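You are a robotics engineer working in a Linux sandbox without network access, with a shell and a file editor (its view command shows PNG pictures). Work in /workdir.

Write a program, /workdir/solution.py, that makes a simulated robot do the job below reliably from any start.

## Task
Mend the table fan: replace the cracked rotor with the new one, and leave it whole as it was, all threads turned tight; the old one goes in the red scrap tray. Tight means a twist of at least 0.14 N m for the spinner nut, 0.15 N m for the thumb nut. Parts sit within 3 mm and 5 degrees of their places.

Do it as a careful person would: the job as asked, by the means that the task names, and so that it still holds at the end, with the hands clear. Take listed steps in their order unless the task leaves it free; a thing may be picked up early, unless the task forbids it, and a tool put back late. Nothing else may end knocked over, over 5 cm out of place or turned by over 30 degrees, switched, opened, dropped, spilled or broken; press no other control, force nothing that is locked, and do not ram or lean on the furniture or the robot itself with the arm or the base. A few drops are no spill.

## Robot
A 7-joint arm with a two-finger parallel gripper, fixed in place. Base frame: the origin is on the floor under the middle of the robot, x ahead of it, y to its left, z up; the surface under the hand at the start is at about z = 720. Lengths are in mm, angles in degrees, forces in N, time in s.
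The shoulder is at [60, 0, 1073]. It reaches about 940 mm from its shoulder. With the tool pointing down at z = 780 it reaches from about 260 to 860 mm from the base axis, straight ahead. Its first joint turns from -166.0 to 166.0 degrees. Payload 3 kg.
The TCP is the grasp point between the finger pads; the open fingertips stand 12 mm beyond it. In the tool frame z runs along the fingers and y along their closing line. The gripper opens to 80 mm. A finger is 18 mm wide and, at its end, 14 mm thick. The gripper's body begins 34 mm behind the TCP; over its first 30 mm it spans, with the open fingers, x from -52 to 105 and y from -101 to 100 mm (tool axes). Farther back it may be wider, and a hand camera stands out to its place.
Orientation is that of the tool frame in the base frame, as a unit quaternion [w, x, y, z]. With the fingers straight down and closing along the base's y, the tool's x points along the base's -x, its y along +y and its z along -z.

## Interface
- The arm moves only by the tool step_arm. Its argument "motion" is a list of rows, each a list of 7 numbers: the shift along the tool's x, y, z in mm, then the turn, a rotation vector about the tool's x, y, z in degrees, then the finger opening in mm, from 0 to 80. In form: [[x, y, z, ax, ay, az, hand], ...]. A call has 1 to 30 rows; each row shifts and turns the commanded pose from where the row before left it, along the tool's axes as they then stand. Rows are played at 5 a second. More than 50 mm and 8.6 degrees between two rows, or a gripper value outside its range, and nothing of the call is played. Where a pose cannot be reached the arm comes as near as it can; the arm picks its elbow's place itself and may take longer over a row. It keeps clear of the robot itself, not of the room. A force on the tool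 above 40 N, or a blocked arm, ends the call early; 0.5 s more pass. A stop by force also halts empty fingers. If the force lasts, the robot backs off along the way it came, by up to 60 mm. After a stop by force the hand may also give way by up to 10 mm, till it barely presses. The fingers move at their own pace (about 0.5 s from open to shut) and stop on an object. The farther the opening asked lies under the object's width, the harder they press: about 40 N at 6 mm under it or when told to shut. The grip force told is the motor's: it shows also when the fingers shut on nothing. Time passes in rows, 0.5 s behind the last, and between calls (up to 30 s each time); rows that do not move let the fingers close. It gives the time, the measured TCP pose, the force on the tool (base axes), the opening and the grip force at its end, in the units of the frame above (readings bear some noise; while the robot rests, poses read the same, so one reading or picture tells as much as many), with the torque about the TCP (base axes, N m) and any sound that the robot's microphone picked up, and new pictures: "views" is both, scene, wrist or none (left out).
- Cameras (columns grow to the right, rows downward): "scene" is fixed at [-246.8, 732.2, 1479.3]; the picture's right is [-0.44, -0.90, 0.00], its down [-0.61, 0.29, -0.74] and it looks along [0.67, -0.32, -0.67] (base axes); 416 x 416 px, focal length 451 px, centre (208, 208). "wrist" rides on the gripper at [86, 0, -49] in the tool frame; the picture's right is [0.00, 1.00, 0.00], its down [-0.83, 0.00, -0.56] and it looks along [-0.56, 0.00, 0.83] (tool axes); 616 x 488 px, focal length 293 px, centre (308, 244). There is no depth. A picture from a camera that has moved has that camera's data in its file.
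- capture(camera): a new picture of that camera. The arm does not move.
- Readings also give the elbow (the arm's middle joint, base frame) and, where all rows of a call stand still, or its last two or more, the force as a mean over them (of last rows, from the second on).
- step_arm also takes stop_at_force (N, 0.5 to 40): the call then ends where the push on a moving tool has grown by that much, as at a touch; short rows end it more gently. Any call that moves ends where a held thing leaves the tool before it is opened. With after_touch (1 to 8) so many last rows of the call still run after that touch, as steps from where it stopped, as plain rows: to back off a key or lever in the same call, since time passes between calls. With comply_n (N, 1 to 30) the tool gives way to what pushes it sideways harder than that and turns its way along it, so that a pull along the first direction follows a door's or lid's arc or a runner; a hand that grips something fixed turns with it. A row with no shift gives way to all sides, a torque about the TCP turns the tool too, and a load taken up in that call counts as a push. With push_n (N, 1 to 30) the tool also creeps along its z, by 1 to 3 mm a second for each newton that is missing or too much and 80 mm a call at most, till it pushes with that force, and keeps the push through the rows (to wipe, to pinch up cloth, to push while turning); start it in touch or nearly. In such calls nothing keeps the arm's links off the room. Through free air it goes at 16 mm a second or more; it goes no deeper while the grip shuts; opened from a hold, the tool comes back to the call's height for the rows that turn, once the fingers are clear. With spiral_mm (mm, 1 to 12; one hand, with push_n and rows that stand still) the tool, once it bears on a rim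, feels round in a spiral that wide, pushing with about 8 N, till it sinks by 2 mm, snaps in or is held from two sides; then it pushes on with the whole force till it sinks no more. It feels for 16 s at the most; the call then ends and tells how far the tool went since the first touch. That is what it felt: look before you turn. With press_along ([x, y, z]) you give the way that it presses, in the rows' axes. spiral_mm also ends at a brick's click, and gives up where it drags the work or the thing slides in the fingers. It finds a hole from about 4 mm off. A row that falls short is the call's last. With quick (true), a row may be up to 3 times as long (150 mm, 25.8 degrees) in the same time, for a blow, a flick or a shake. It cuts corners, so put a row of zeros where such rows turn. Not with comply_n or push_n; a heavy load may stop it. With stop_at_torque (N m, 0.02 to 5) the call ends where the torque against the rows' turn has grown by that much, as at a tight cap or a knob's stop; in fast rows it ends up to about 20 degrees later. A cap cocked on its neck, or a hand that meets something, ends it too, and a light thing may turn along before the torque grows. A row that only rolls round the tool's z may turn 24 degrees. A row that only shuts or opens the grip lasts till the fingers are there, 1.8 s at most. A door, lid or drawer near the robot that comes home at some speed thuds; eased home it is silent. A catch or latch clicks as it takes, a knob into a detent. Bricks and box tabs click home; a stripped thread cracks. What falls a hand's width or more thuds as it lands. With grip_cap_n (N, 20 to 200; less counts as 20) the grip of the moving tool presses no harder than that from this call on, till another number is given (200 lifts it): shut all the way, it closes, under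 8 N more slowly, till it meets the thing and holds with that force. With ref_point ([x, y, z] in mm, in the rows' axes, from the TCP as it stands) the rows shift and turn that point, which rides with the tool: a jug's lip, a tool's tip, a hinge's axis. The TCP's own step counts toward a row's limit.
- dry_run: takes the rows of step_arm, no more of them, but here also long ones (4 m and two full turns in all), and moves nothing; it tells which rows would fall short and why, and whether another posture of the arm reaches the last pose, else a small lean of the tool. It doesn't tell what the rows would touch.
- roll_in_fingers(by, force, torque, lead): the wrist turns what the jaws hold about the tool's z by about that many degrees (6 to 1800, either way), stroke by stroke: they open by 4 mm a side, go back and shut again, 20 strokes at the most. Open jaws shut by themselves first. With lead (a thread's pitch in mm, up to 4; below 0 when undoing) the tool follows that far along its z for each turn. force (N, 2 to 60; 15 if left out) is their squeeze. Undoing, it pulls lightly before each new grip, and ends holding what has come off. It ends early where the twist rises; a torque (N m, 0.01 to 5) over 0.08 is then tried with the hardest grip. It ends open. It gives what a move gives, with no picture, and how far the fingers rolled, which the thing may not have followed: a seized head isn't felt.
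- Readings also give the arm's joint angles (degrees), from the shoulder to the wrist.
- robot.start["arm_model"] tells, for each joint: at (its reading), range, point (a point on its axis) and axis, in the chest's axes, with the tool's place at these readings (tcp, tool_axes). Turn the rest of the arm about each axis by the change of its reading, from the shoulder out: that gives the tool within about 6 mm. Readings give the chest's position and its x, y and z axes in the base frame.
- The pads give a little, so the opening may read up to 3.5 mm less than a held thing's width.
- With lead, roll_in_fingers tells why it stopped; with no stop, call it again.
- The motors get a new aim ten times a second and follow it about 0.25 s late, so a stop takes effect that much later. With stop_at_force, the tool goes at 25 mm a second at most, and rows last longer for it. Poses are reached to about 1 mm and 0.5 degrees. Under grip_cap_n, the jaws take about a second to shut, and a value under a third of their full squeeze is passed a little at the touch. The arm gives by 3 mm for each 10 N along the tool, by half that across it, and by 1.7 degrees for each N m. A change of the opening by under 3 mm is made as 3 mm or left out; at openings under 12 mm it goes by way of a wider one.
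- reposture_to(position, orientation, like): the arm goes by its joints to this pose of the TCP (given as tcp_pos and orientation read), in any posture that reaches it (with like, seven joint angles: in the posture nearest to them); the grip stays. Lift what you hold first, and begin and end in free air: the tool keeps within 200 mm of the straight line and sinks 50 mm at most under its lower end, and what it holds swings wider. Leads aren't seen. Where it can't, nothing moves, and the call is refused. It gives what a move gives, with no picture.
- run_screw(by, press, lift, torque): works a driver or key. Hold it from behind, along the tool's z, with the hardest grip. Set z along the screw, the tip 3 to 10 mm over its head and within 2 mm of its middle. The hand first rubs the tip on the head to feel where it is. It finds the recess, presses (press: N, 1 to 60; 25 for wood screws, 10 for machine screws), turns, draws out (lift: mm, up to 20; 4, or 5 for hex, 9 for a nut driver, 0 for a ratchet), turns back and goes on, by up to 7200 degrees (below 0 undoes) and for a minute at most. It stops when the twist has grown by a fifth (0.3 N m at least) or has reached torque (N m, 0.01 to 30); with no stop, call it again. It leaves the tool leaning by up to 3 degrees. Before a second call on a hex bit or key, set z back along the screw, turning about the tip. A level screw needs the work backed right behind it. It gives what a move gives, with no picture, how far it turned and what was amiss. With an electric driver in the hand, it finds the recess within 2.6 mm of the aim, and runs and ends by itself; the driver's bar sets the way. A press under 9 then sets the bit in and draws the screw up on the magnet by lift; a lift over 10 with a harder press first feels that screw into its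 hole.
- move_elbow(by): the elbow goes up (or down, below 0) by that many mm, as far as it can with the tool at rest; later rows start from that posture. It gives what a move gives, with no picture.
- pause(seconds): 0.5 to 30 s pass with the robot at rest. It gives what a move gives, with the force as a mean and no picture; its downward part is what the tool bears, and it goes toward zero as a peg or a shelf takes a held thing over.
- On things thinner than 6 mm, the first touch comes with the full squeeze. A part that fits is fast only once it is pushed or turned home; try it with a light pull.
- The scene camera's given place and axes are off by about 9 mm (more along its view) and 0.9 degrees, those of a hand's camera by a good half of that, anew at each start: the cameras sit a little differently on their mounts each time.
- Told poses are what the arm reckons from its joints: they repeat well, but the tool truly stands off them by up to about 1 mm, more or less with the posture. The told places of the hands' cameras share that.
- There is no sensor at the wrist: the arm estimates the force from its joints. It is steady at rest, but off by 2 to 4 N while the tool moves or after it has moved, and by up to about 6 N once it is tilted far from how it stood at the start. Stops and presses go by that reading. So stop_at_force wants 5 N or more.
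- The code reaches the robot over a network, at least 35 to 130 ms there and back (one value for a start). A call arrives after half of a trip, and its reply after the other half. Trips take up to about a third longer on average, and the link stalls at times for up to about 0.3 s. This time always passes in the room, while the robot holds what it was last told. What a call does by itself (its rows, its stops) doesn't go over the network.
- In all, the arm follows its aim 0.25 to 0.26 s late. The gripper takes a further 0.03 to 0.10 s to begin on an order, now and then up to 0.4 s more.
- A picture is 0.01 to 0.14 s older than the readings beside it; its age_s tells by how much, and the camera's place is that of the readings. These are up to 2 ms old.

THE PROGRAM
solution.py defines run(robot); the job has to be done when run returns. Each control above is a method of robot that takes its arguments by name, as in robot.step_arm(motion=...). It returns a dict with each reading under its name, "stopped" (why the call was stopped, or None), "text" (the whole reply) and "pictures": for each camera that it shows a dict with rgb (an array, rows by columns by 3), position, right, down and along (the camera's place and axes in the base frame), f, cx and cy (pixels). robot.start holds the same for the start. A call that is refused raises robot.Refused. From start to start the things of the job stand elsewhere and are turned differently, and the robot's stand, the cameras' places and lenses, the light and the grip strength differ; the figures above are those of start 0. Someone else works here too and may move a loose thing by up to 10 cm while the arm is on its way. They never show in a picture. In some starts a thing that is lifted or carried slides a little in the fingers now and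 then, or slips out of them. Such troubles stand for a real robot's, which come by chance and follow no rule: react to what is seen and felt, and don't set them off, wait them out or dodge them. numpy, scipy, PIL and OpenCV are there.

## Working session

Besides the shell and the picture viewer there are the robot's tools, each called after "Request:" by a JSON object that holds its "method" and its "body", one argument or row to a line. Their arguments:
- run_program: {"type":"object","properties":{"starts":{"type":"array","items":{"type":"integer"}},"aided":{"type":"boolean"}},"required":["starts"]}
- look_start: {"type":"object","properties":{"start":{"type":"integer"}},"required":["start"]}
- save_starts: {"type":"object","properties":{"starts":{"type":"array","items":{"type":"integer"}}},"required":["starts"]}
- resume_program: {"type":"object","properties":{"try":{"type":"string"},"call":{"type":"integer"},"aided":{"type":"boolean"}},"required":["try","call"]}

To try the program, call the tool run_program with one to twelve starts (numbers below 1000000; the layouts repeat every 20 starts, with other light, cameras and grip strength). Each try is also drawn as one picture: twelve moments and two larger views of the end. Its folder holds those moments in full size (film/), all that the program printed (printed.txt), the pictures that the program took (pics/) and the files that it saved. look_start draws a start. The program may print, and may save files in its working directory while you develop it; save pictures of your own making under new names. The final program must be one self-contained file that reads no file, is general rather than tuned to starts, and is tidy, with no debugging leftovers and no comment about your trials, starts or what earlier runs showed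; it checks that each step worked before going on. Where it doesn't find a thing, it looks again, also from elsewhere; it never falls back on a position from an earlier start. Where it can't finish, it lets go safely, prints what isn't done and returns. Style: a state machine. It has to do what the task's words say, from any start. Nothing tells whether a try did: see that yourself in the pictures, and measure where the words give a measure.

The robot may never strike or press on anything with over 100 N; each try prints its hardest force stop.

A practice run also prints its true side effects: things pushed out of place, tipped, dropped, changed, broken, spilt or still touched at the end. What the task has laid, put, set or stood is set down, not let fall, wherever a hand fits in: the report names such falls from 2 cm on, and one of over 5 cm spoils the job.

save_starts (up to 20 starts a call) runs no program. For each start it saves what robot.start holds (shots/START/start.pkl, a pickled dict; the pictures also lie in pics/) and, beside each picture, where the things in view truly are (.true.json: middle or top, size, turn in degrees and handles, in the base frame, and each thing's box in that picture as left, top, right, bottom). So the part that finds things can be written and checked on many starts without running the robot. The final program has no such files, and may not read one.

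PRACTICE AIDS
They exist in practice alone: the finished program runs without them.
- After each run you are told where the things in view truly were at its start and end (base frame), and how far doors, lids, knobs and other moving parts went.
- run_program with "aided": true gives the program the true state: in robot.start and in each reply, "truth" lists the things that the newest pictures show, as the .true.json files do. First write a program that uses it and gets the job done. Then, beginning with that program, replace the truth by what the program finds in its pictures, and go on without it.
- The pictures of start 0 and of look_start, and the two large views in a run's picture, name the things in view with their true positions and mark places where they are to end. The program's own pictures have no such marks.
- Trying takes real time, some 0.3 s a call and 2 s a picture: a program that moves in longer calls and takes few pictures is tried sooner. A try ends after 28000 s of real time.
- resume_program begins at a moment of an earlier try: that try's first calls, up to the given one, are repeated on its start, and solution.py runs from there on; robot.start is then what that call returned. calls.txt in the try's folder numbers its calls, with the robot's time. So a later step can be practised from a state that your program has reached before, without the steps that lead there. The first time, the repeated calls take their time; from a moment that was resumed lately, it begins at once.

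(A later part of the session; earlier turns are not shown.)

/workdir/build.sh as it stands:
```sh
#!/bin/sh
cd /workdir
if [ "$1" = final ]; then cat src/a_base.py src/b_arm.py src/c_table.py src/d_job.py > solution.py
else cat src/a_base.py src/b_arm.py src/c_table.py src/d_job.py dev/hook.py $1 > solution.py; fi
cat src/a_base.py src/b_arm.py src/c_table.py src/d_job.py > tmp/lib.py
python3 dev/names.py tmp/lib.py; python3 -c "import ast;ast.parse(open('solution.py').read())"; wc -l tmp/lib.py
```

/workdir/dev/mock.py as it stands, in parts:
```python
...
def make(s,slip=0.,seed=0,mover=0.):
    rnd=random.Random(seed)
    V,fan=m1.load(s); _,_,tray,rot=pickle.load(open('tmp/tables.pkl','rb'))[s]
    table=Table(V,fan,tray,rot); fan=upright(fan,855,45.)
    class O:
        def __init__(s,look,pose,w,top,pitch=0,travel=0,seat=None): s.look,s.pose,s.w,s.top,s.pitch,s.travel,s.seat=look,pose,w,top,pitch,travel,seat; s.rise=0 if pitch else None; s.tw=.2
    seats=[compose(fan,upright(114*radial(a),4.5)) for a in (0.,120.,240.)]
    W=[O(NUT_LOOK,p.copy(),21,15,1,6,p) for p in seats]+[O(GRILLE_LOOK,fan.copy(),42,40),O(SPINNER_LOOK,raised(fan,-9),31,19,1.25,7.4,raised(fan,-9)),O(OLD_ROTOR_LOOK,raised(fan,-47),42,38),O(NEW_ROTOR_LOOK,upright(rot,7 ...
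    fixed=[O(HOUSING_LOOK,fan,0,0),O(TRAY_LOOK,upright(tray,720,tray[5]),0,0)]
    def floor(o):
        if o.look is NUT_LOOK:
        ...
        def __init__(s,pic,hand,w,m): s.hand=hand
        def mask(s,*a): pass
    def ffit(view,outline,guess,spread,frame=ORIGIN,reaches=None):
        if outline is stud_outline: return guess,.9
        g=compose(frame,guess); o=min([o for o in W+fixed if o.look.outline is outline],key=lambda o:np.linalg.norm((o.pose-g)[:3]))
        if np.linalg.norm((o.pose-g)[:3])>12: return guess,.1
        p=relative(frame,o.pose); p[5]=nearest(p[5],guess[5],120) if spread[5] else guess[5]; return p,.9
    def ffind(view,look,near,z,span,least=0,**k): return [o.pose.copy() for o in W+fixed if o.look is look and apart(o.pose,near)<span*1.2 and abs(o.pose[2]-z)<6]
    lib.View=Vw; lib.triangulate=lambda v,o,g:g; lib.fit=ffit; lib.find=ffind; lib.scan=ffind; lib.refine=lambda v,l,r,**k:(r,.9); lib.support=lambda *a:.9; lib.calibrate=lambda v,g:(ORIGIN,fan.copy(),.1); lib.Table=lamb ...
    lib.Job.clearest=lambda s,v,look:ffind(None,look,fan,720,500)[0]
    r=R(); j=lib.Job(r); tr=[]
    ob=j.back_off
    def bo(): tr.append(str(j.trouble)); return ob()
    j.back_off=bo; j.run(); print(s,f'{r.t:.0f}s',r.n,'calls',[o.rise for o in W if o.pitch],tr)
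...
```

View /workdir/tmp/m.png

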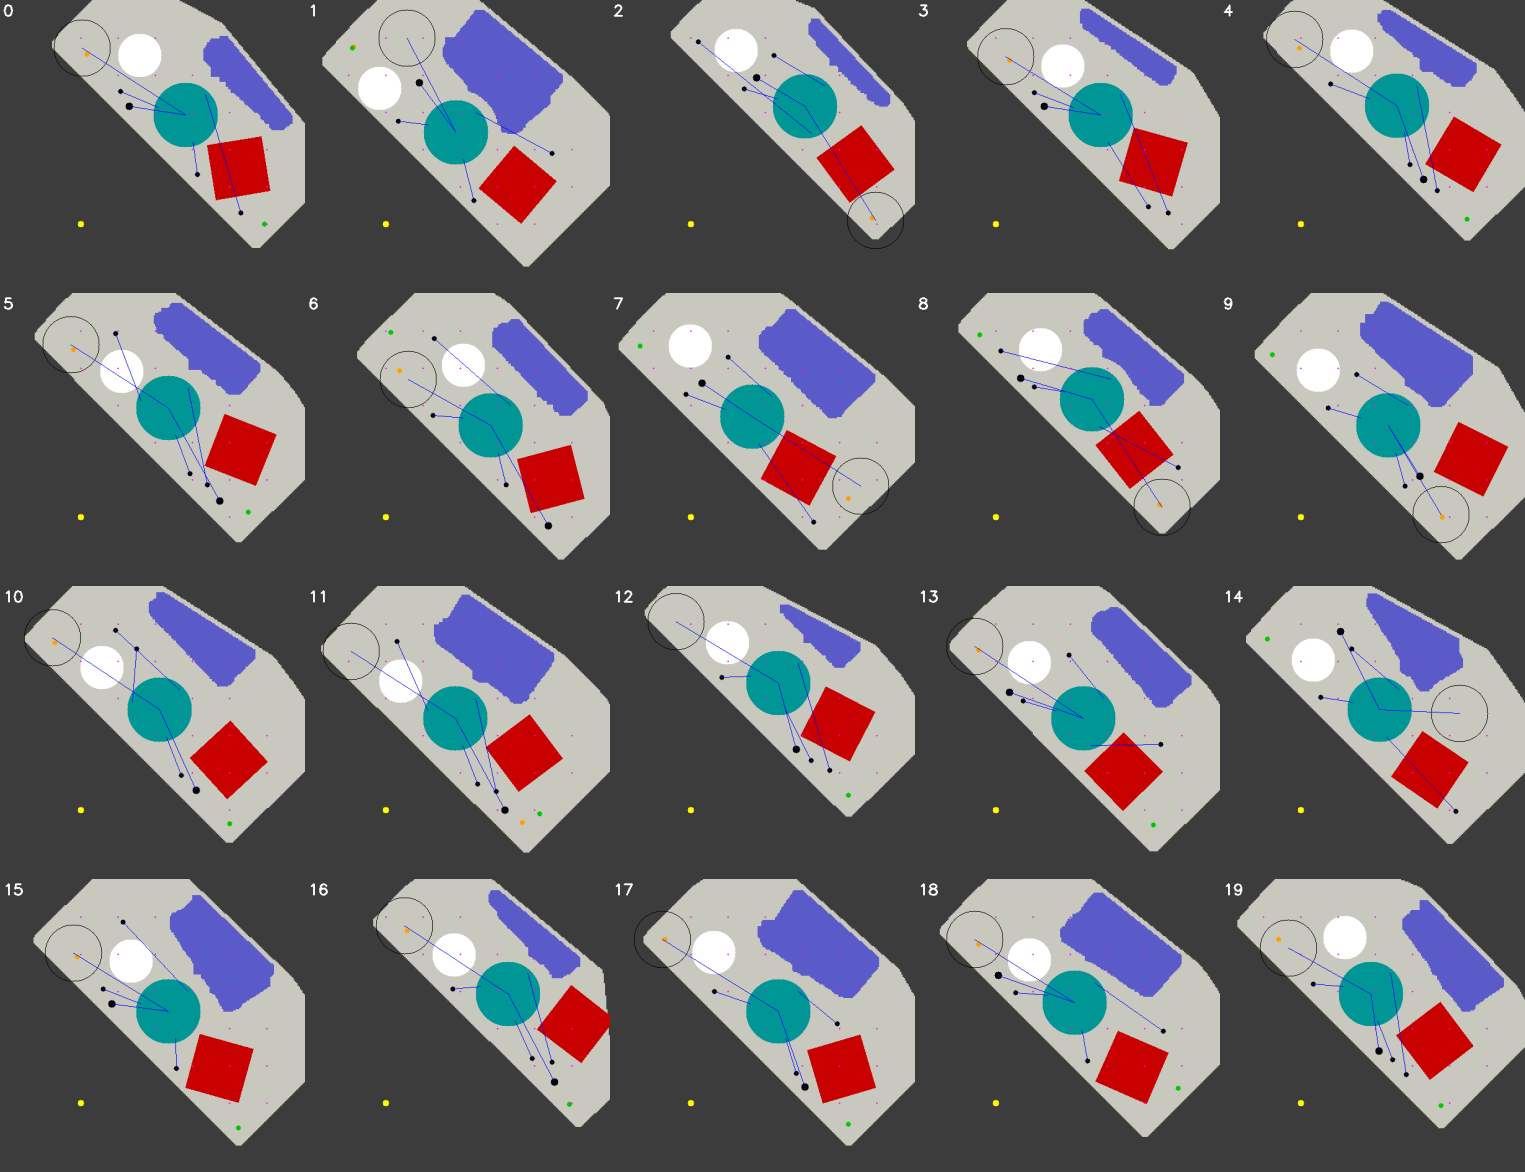

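```bash
cd /workdir && cp -r src src_016 && sed -n '/stray parts/,/- states/p' src/d_job.py && sed -n '/    def search/,/    def inspect/p' src/d_job.py && diff src_013/d_job.py src/d_job.py | grep -c '^[<>]' && sed -i "s/lib.triangulate=lambda v,o,g:g; //; s/lib.refine=lambda v,l,r,\*\*k:(r,.9);/lib.refine=lambda v,l,r,**k:(r,.9); lib.attitude=lambda v,l,p:(p,.9,0);/; s/_,_,tray,rot=pickle.load(open('tmp\/tables.pkl','rb'))\[s\]/_,tray,rot,_=pickle.load(open('tmp\/tables.pkl','rb'))[s]/" dev/mock.py && timeout 500 python3 dev/mock.py 2>&1 | grep -v "in its seat" | cut -c1-330 | tail -20
```

```text
    # ------------------------------------------------------------ stray parts

    def stooped(self, place, yaw, lean):
        """The hand's pose with its fingertips at the table, leaning about their closing line."""
        return np.r_[place[:2], self.table_z + 17, lean * radial(yaw + 90)[:2], yaw]

    def ease_to(self, *poses):
        for pose in poses:
            self.arm.feel(pose, 5, 12)
            if np.linalg.norm(self.arm.pose - pose) > 5:
                raise Trouble("the hand has no room to lean")

    def stoop(self, pose):
        """Come down to a low pose along the fingers."""
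        behind = compose(pose, raised(ORIGIN, 110))
        if least_under(self.table.to_unknown, pose, HAND_PRINT) <= 0:
            raise Trouble("the hand has no room to stoop")
        self.arm.travel(upright(behind, self.cruise_z, pose[5]), self.cruise_z)
        self.ease_to(behind, compose(pose, raised(ORIGIN, 6)))
        self.arm.feel(pose, 1.5)

    def straighten(self):
        self.arm.feel(compose(self.arm.pose, raised(ORIGIN, 110)), 5, 12)
        self.arm.go(upright(self.arm.pose, self.cruise_z, self.arm.pose[5]))

    def close_on(self, part, play=3.5):
        self.arm.grip(0)
        if abs(self.arm.width - part.width) > play:
            raise Trouble(f"the fingers did not close on the {part.name}")

    def examine(self, part):
        """Measure a stray part from close by, from two sides; gives its tilt."""
        views = []
        for rolled in (-45, 45):
            yaw = self.table.hand_yaw(part.pose, mid_roll(part.pose) + rolled)
            self.arm.travel(upright(part.pose, self.table_z + 65, yaw), self.cruise_z)
            views.append(self.look())
        pose, share, tilt = attitude(views, part.look, upright(part.pose, self.table_z))
        if share < 0.7:
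            part.place = Place.UNKNOWN
            raise Trouble(f"the {part.name} is not seen where it was")
        part.pose = pose
        return tilt

    def tip_up(self, part, leans):
        """Take the part between the fingertips at one lean, and set it down at the other."""
        yaw = self.arm.pose[5]
        place = self.arm.pose[:3] + 4 * np.sign(leans[0]) * radial(yaw)
        first, last = (self.stooped(place, yaw, lean) for lean in leans)
        self.ease_to(first)
        self.close_on(part)
        self.ease_to(raised(first, 14), raised(last, 14))
        self.arm.feel(raised(last, -1), 1.5)
        self.arm.grip(part.width + 12)

    # ----------------------------------------------------------------- states
    def search(self):
        """Look for a part that is not where it was: on the fan, on the table, in the tray."""
        part = self.part
        self.arm.opening = 60.0
        last = part.pose
        if apart(last, self.seat(part)) < 40:
            self.arm.travel(upright(self.seat(part), self.cruise_z, self.yaw_on_fan(part)), self.cruise_z)
            if self.locate_on_fan(part):
                return State.CHOOSE
        self.mark_table(part)
        for near in self.table.lookouts(last):
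            view = self.look_down_on(near, self.table_z + SEARCH_HEIGHT)
            view.mask(self.fan, FAN_HULL)
            for rough in filter(self.table.vacant, scan(view, part.look, near, self.table_z, 180)):
                pose, share = refine(view, part.look, rough, loose=4)
                if share > (0.75 if part.thread else 0.6) and self.truly_there(part, pose):
                    off_tray = abs(relative(self.tray, pose)[:2]).max()
                    in_tray = off_tray < TRAY_SIDE / 2 - part.radius + 10
                    part.place = (Place.ASTRAY if part.thread else
                                  Place.TRAY if in_tray and part is self.old_rotor else Place.TABLE)
                    part.pose = upright(pose, pose[2], nearest(pose[5], last[5], 120 if part is self.grille else 360))
                    return State.CHOOSE
        raise Trouble(f"the {part.name} is not in sight")

    def truly_there(self, part, pose):
        """Whether a find keeps its place when it is seen from aside."""
        agreeing = 0
        for aside in (90, -90, 0):
            view = self.look_down_on(pose[:3] + aside * radial(bearing(pose) + 90), self.table_z + SEARCH_HEIGHT)
            seen, share = refine(view, part.look, pose)
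            agreeing += share > 0.65 and apart(seen, pose) < 4
        return agreeing > 1

    def rescue(self):
        """Bring a stray nut to an open spot, out from beside the fan, or a quarter turn nearer to upright."""
        part, arm = self.part, self.arm
        self.mark_table(part)
        arm.opening = part.width + 18
        lean = np.interp(apart(part.pose, self.fan) - FAN_RADIUS, (5, 60), (LEANS[0], 0))
        tilt = 0 if lean else self.examine(part)
        if not lean and not tilt:
            part.place = Place.TABLE
            return State.CHOOSE
        part.rescues += 1
        if part.rescues > MOST_SETBACKS:
            raise Trouble(f"the {part.name} does not come to stand free and upright")
        if lean:
            yaw = nearest(heading(self.fan - part.pose), mid_roll(part.pose), 360)
        elif tilt < 180:
            yaw = self.table.roomier_yaw(part.pose, part.pose[5])
        else:
            yaw = arm.pose[5]
        leans = LEANS if abs(wrap(yaw - part.pose[5])) < 90 else LEANS[::-1]
        spot = upright(self.table.spot(95, self.fan, to_lean=True), self.table_z)
        part.place = Place.UNKNOWN
        self.stoop(self.stooped(part.pose, yaw, lean))
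        self.close_on(part, 14 if lean else 3.5)
        self.straighten()
        self.stoop(self.stooped(spot, self.table.roomier_yaw(spot, bearing(spot) + 90, LEAN_PRINT), lean))
        part.pose = spot
        arm.grip(part.width + 12)
        if tilt:
            self.tip_up(part, leans)
        self.straighten()
        return State.SEARCH

    def inspect(self):
154
  File "/workdir/tmp/lib.py", line 1289, in pick_up
    self.close_on(part)
    ~~~~~~~~~~~~~^^^^^^
  File "/workdir/tmp/lib.py", line 1144, in close_on
    self.arm.grip(0)
    ~~~~~~~~~~~~~^^^
  File "/workdir/tmp/lib.py", line 666, in grip
    if not self.play(still(opening)):
           ~~~~~~~~~^^^^^^^^^^^^^^^^
  File "/workdir/tmp/lib.py", line 654, in play
    self.reply = self.robot.step_arm(motion=rows[first:first + 30], **options)
                 ~~~~~~~~~~~~~~~~~~~^^^^^^^^^^^^^^^^^^^^^^^^^^^^^^^^^^^^^^^^^^
  File "/workdir/dev/mock.py", line 50, in step_arm
    o.rise=None; o.pose=compose(p,s.rel); z,_=floor(o)
                                              ~~~~~^^^
  File "/workdir/dev/mock.py", line 17, in floor
    elif apart(o.pose,fan)<2: return {GRILLE_LOOK:855,SPINNER_LOOK:853.4}.get(o.look,808),raised(fan,-9)
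                                     ^^^^^^^^^^^^^^^^^^^^^^^^^^^^^^^^^^^^
  File "<string>", line 28, in __hash__
TypeError: unhashable type: 'dict'
```

```bash
cd /workdir && ls && ./build.sh final && wc -l solution.py && grep -n "hook\|pickle\|open(" solution.py | head
```

```text
build.sh
dev
pics
runs
shots
solution.py
src
src_010
src_011
src_012
src_013
src_016
start0
tmp
longest line 120
1622 tmp/lib.py
1622 solution.py
```

```bash
cd /workdir && cat build.sh && sed -n 1,420p solution.py
```

```text
#!/bin/sh
cd /workdir
if [ "$1" = final ]; then cat src/a_base.py src/b_arm.py src/c_table.py src/d_job.py > solution.py
else cat src/a_base.py src/b_arm.py src/c_table.py src/d_job.py dev/hook.py $1 > solution.py; fi
cat src/a_base.py src/b_arm.py src/c_table.py src/d_job.py > tmp/lib.py
python3 dev/names.py tmp/lib.py; python3 -c "import ast;ast.parse(open('solution.py').read())"; wc -l tmp/lib.py
"""Mend the table fan: swap its cracked rotor for the new one and close it up tight.

All parts are found with the wrist camera, by fitting their known outlines to the
edges in a picture. A pose is (x, y, z, tilt about x, tilt about y, yaw) in mm and
degrees. A part's origin is the middle of its underside; the fan's is the middle of
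its housing's rim, with x toward a stud; the hand's is the TCP, with z up along the
fingers and x the way the camera looks.
"""
from contextlib import suppress
from dataclasses import dataclass
from enum import Enum, auto
from typing import Callable, Optional

import cv2
import numpy as np
from scipy.ndimage import map_coordinates
from scipy.optimize import least_squares
from scipy.spatial.transform import Rotation

# The robot.
SHOULDER = np.array([60.0, 0.0])
TABLE_Z = 720.0         # as told; measured when the camera is calibrated
EASY_REACH = 770.0      # from the shoulder's axis, with the fingers upright at the table
FINGER_TIP = 9.9        # where the pads are seen to end beyond the TCP

# The fan.
RIM_HEIGHT = 135.0      # housing's rim over the table
FAN_RADIUS = 130.0      # over its lugs and pivots
FAN_TOP = 40.0          # grille's knob over the rim
STUD_CIRCLE = 114.0
NUT_SEAT = 4.5          # over the rim
TRAY_FLOOR = 4.0
TRAY_SIDE = 222.0

UP = np.array([0.0, 0.0, 1.0])
ORIGIN = np.zeros(6)
FLIP = np.diag([-1.0, 1.0, -1.0])   # between the hand's axes and the tool's


class Trouble(Exception):
    """A step cannot be finished."""


class Slipped(Trouble):
    """The part has left the fingers."""


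# --------------------------------------------------------------------- poses

def unit(v):
    return v / np.maximum(np.linalg.norm(v, axis=-1, keepdims=True), 1e-9)


def radial(degrees):
    a = np.radians(degrees)
    return np.stack([np.cos(a), np.sin(a), np.zeros_like(a)], -1)


def wrap(angle, period=360.0):
    return (angle + period / 2) % period - period / 2


def nearest(angle, to, period):
    return to + wrap(angle - to, period)


def heading(v):
    return np.degrees(np.arctan2(v[1], v[0]))


def bearing(place):
    return heading(place[:2] - SHOULDER)


def apart(a, b):
    return np.linalg.norm(np.asarray(a)[..., :2] - np.asarray(b)[..., :2], axis=-1)


def upright(place, z, yaw=0.0):
    return np.array([place[0], place[1], z, 0.0, 0.0, yaw])


def raised(pose, dz):
    return pose + [0, 0, dz, 0, 0, 0]


def tilt_of(pose):
    return np.hypot(pose[3], pose[4])


def turn(yaw):
    c, s = np.cos(np.radians(yaw)), np.sin(np.radians(yaw))
    return np.array([[c, -s, 0], [s, c, 0], [0, 0, 1]])


def axes_of(pose):
    return cv2.Rodrigues(np.radians([pose[3], pose[4], 0.0]))[0] @ turn(pose[5])


def pose_of(origin, axes, near_yaw):
    yaw = heading([axes[0, 0] + axes[1, 1], axes[1, 0] - axes[0, 1]])
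    tilt = Rotation.from_matrix(axes @ turn(-yaw)).as_rotvec(degrees=True)
    return np.r_[origin, tilt[:2], nearest(yaw, near_yaw, 360)]


def points_of(pose, points):
    return pose[:3] + np.asarray(points) @ axes_of(pose).T


def compose(a, b):
    return pose_of(points_of(a, b[:3]), axes_of(a) @ axes_of(b), a[5] + b[5])


def invert(pose):
    back = axes_of(pose).T
    return pose_of(-back @ pose[:3], back, -pose[5])


def relative(frame, pose):
    return compose(invert(frame), pose)


# ------------------------------------------------------------------ outlines
# An outline is a function of the eye's place in the part's axes. It gives a list
# of (points, tangents, cue): the cue falls from the left of a tangent to its right.

CUES = {
    "white": (0.0, 0.3, 0.7),
    "light": (0.33, 0.34, 0.33),
    "dark": (-0.33, -0.34, -0.33),
    "black": (-1.2, -0.5, 0.0),
    "teal": (-1.0, 0.5, 0.5),
    "red": (0.7, -0.7, 0.0),
    "yellow": (0.1, 0.9, -0.8),
}


def arc(radius, z, angles, cue, centre=(0, 0, 0), way=1):
    out = radial(angles)
    points = centre + out * np.reshape(radius, (-1, 1)) + UP * np.reshape(z, (-1, 1))
    return points, way * np.cross(UP, out), cue


def line(a, b, count, cue, way=1):
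    a, b = np.asarray(a, float), np.asarray(b, float)
    return np.linspace(a, b, count), np.tile(way * unit(b - a), (count, 1)), cue


def rod(eye, points, tangents, radius, cue):
    side = radius * unit(np.cross(tangents, eye - points))
    return np.r_[points + side, points - side], np.r_[tangents, -tangents], cue


def near_side(eye, radius):
    """Middle and half width, in degrees, of the side of an upright cylinder that the eye sees."""
    return heading(eye), np.degrees(np.arccos(min(1.0, radius / np.hypot(*eye[:2]))))


def flanks(eye, radius, low, high, cue):
    middle, half = near_side(eye, radius)
    feet = [(way, radius * radial(middle + way * half)) for way in (1, -1)]
    return [line(foot + UP * low, foot + UP * high, 6, cue, way) for way, foot in feet]


def rim_angles(eye):
    """Angles round the rim between the studs, and where its outer wall faces the eye."""
    angles = np.arange(0.0, 360.0, 3.0)
    angles = angles[abs(wrap(angles, 120)) > 9]
    return angles, radial(angles) @ eye > 101


def grille_rim(eye):
    angles, wall = rim_angles(eye)
    return [arc(np.where(wall, 101.4, 101.8), np.where(wall, -0.7, 5.65), angles, "white")]


def grille_outline(eye):
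    spokes = np.arange(24) * 15.0
    out = radial(spokes)
    steep = out[apart(out * 85, eye) < 1.1 * eye[2]]
    edges = grille_rim(eye) + [rod(eye, *arc(59.8, 19.55, spokes + 7.5, "")[:2], 1.24, "white")]
    for wires, radii, z70, slope in ((steep, (89, 85, 81), 21.95, -0.641),
                                     (out, (70, 66, 54, 48), 19.05, -0.055)):
        points = np.concatenate([wires * r + UP * (z70 + slope * (r - 70)) for r in radii])
        edges.append(rod(eye, points, np.tile(unit(wires + UP * slope), (len(radii), 1)), 1.28, "white"))
    return edges


def eyelet_outline(eye):
    edges = []
    for angle in (0.0, 120.0, 240.0):
        centre = STUD_CIRCLE * radial(angle)
        round_it = angle + np.linspace(-110, 110, 15)
        wall = radial(round_it) @ (eye - centre) > 11
        edges.append(arc(11.0, np.where(wall, 0.0, 4.0), round_it, "white", centre))
    return edges


def housing_outline(eye):
    angles, wall = rim_angles(eye)
    edges = [arc(100.3, 0, angles[~wall], "teal"), arc(100.3, 0, angles[wall], "light"),
             arc(95.3, 0, np.arange(0.0, 360.0, 3.0), "light", way=-1)]
    return edges + lug_outline(eye)


def lug_outline(eye):
    edges = []
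    for out in radial(np.array([0.0, 120.0, 240.0])):
        for way in (1, -1):
            side = way * np.cross(UP, out)
            inner, z = (109, -7.5) if eye @ side > 9 else (104, -2.0)
            ends = [out * r + side * 9.15 + UP * z for r in (inner, 115)]
            points, tangents, cue = line(*ends, 12, "teal", -way)
            edges.append((points + 1.4 * unit(np.cross(tangents, eye - points)), tangents, cue))
    return edges


def nut_outline(eye):
    middle, half = near_side(eye, 11.0)
    shoulders = np.r_[np.linspace(45, half, 4), np.linspace(-half, -45, 4)]
    return flanks(eye, 11.0, 5, 14, "dark") + [
        arc(11.0, 15.0, middle + np.linspace(half, 360 - half, 25), "dark"),
        arc(11.0, 4.3, middle + shoulders, "dark"),
        arc(8.5, 0.0, middle + np.linspace(-35, 35, 9), "dark"),
        arc(3.05, 14.45, np.arange(0.0, 360.0, 20.0), "dark")]


def seated_nuts_outline(eye):
    seats = STUD_CIRCLE * radial(np.array([0.0, 120.0, 240.0])) + UP * NUT_SEAT
    return [(points + seat, tangents, cue) for seat in seats
            for points, tangents, cue in nut_outline(eye - seat)]


def stud_outline(eye):
    """The end of a stud, from its nut's seat."""
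    middle, half = near_side(eye, 3.0)
    return flanks(eye, 3.0, 3.5, 6.0, "dark") + [arc(3.0, 6.5, middle + np.linspace(half, 360 - half, 15), "dark")]


def spinner_outline(eye):
    middle, half = near_side(eye, 15.4)
    return flanks(eye, 15.4, 1, 11, "black") + [
        arc(15.4, 0.25, middle + np.linspace(-half, half, 31), "black"),
        arc(15.1, 15.6, middle + np.linspace(135, 225, 15), "dark")]


def lying_outline(profile, bores, tilt):
    """Silhouette and bore of a turned part that rests with its top tipped toward -x.

    profile and bores are lists of (radius, height over the part's middle).
    """
    axes = axes_of([0, 0, 0, 0, -tilt, 0])
    angles = np.arange(0.0, 360.0, 15.0)
    radii = np.repeat(profile, len(angles), 0)[:, 0]
    skin = np.concatenate([arc(radius, z, angles, "")[0] for radius, z in profile]) @ axes.T
    middle = -UP * skin[:, 2].min()

    def outline(eye):
        sights = skin + middle - eye
        hull = cv2.convexHull(np.float32(sights[:, :2] / sights[:, 2:]), returnPoints=False).ravel()
        edges = []
        for a, b in zip(hull, np.roll(hull, -1)):
            step = skin[b] - skin[a]
            count = int(np.linalg.norm(step) / 2.5) + 1
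            if not 1 < abs(radii[a] - radii[b]) < 5:        # the hull bridges a shoulder
                edges += [(skin[a] + step * (k + 0.5) / count, unit(step)) for k in range(count)]
        for radius, z in bores:
            if np.sign(z) * unit(eye) @ axes[:, 2] > 0.35:
                points, tangents, _ = arc(radius, z, angles[::2], "", way=np.sign(z))
                edges += zip(points @ axes.T, tangents @ axes.T)
        points, tangents = np.transpose(edges, (1, 0, 2))
        return [(points + middle, tangents, "dark")]
    return outline


BLADE = np.array([[36.3, -22.6, 4.1], [59.2, -30.2, 4.0], [69.8, -27.3, 5.4],
                  [84.1, -10.8, 10.0], [87.2, 2.5, 13.2], [83.2, 16.0, 16.9],
                  [69.7, 27.5, 21.5], [62.2, 26.9, 22.9], [40.5, 13.5, 23.0]])

ROTOR_HULLS = [np.r_[BLADE * [1.05, 1.1, 1], [[12, -16, 2], [12, 16, 24]]] @ turn(72 * k).T for k in range(5)]
ROTOR_HULLS.append(np.concatenate([23 * radial(np.arange(12) * 30.0) + UP * z for z in (0, 38)]))


def rotor_outline(cue):
    steps = np.diff(BLADE, axis=0)
    points = np.concatenate([BLADE[:-1] + share * steps for share in (0.25, 0.5, 0.75)])
    tangents = np.tile(unit(steps), (3, 1))
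    points, tangents = (np.concatenate([v @ turn(72 * k).T for k in range(5)]) for v in (points, tangents))

    def outline(eye):
        at_hub_top = points + (eye - points) * ((34 - points[:, 2]) / (eye[2] - points[:, 2]))[:, None]
        seen = apart(at_hub_top, ORIGIN) > 24
        return [(points[seen], tangents[seen], cue), arc(4.25, 37.3, np.arange(0.0, 360.0, 15.0), "dark")]
    return outline


def tray_outline(eye):
    edges = []
    for out in radial(np.arange(4) * 90.0):
        wall = eye @ out > 108 + 0.07 * eye[2]
        middle = out * 108 + UP * 1.7 if wall else out * 110.5 + UP * 33.5
        side = 90 * np.cross(UP, out)
        edges.append(line(middle - side, middle + side, 20, "red"))
    return edges


def pad_outline(opening):
    def outline(_eye):
        edges = []
        for way in (1, -1):
            y = way * (opening / 2 + np.array([2.5, 7.5, 9.35]))
            edges.append(line((-9, y[0], -FINGER_TIP), (-9, y[1], -FINGER_TIP), 8, "dark", -way))
            edges.append(line((-9, y[2], -7), (-9, y[2], 4), 8, "dark", -way))
        return edges
    return outline


# A blot is a rough top view for the first search: 1 where the cue is high, -1 where it is low.

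def band(r, low, high):
    return ((r >= low) & (r < high)).astype(float)


def disc_blot(radius):
    return lambda r, _a: band(r, 0, radius) - band(r, radius + 8, radius + 14)


def grille_blot(r, _a):
    return band(r, 94, 102) - band(r, 84, 91) - band(r, 105, 111)


def housing_blot(r, _a):
    return band(r, 88, 99) - band(r, 102, 112)


def rotor_blot(r, a):
    off = abs(wrap(a, 72))
    return (band(r, 0, 20) + band(r, 40, 80) * (band(off, 0, 16) - band(off, 29, 37))
            - band(r, 93, 101) / 2)


def tray_blot(r, a):
    depth = r * np.cos(np.radians(wrap(a, 90)))
    return band(depth, 90, 108) - band(depth, 115, 133)


@dataclass(frozen=True)
class Look:
    """What a thing looks like."""
    outline: Callable
    blot: Callable
    cue: str
    level: float        # height of the blot over the thing's origin
    size: float         # half width of the blot
    period: float = 0   # the turn that repeats the blot; 0 for a round one
    lying: Optional[dict] = None    # a small part's outline for each tilt at which it can come to rest


NUT_SHAPE = [(8.5, -7.5), (11.0, -3.2), (11.0, 7.5)], [(3.05, 7.2), (3.05, -7.2)]
SPINNER_SHAPE = [(15.7, -9.4), (15.1, 5.8), (8.0, 9.4)], [(4.3, -9.4)]
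NUT_LOOK = Look(nut_outline, disc_blot(10), "dark", 8, 26,
                lying={tilt: lying_outline(*NUT_SHAPE, tilt) for tilt in (0, 60, 90, 180)})
SPINNER_LOOK = Look(spinner_outline, disc_blot(15), "dark", 9, 30,
                    lying={tilt: lying_outline(*SPINNER_SHAPE, tilt) for tilt in (0, 88, 180)})
GRILLE_LOOK = Look(grille_outline, grille_blot, "white", 4, 112)
HOUSING_LOOK = Look(housing_outline, housing_blot, "teal", 0, 112)
NEW_ROTOR_LOOK = Look(rotor_outline("white"), rotor_blot, "white", 14, 102, 72)
OLD_ROTOR_LOOK = Look(rotor_outline("yellow"), rotor_blot, "yellow", 14, 102, 72)
TRAY_LOOK = Look(tray_outline, tray_blot, "red", 28, 170, 90)


# -------------------------------------------------------------------- vision

FAN_HULL = np.concatenate([102 * radial(np.arange(24) * 15.0) + UP * z for z in (5, -RIM_HEIGHT)])
FINGER_HULL = np.array([[-10, -1, -11], [-10, 16, -11], [10, -1, -11], [10, -1, 9],
                        [-10, -1, 9], [10, 24, 34], [-11, 44, 34], [-11, 18, 8]], float)
PALM_HULL = np.array([[x, y, 34] for x in (-22, 52) for y in (-100, 100)], float)


class View:
    """A wrist picture, with the hand's pose and the camera's corrected place."""

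    def __init__(self, picture, hand, opening, mount):
        self.hand, self.opening = hand, opening
        self.image = cv2.GaussianBlur(picture["rgb"].astype(np.float32), (0, 0), 0.7)
        self.focal = picture["f"]
        self.centre = np.array([picture["cx"], picture["cy"]]) - 0.5
        self.told_eye = np.array(picture["position"], float)
        self.told_axes = np.array([picture["right"], picture["down"], picture["along"]], float).T
        self.cues = {}
        self.remount(mount)
        self.mask_fingers()

    def remount(self, mount):
        self.eye = self.told_eye + self.told_axes @ mount[:3]
        self.axes = self.told_axes @ cv2.Rodrigues(np.radians(mount[3:]))[0]

    def mask_fingers(self):
        self.clear = np.zeros(self.image.shape[:2], np.uint8)
        self.clear[3:-3, 3:-3] = 1
        self.mask(self.hand, PALM_HULL)
        for way in (1, -1):
            self.mask(self.hand, (FINGER_HULL + [0, self.opening / 2, 0]) * [1, way, 1])

    def mask(self, pose, hull):
        """Leave out what lies behind a convex body."""
        corners = np.round(self.project(points_of(pose, hull))).astype(np.int32)
        cv2.fillConvexPoly(self.clear, cv2.convexHull(corners), 0)

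    def project(self, points):
        p = (points - self.eye) @ self.axes
        return p[..., :2] / np.maximum(p[..., 2:], 1e-3) * self.focal + self.centre

    def shows(self, pixels):
        index = np.clip(np.round(pixels), 0, np.array(self.clear.shape[::-1]) - 1).astype(int)
        return self.clear[index[..., 1], index[..., 0]] > 0

    def cue(self, name):
        if name not in self.cues:
            self.cues[name] = self.image @ np.array(CUES[name], np.float32)
```

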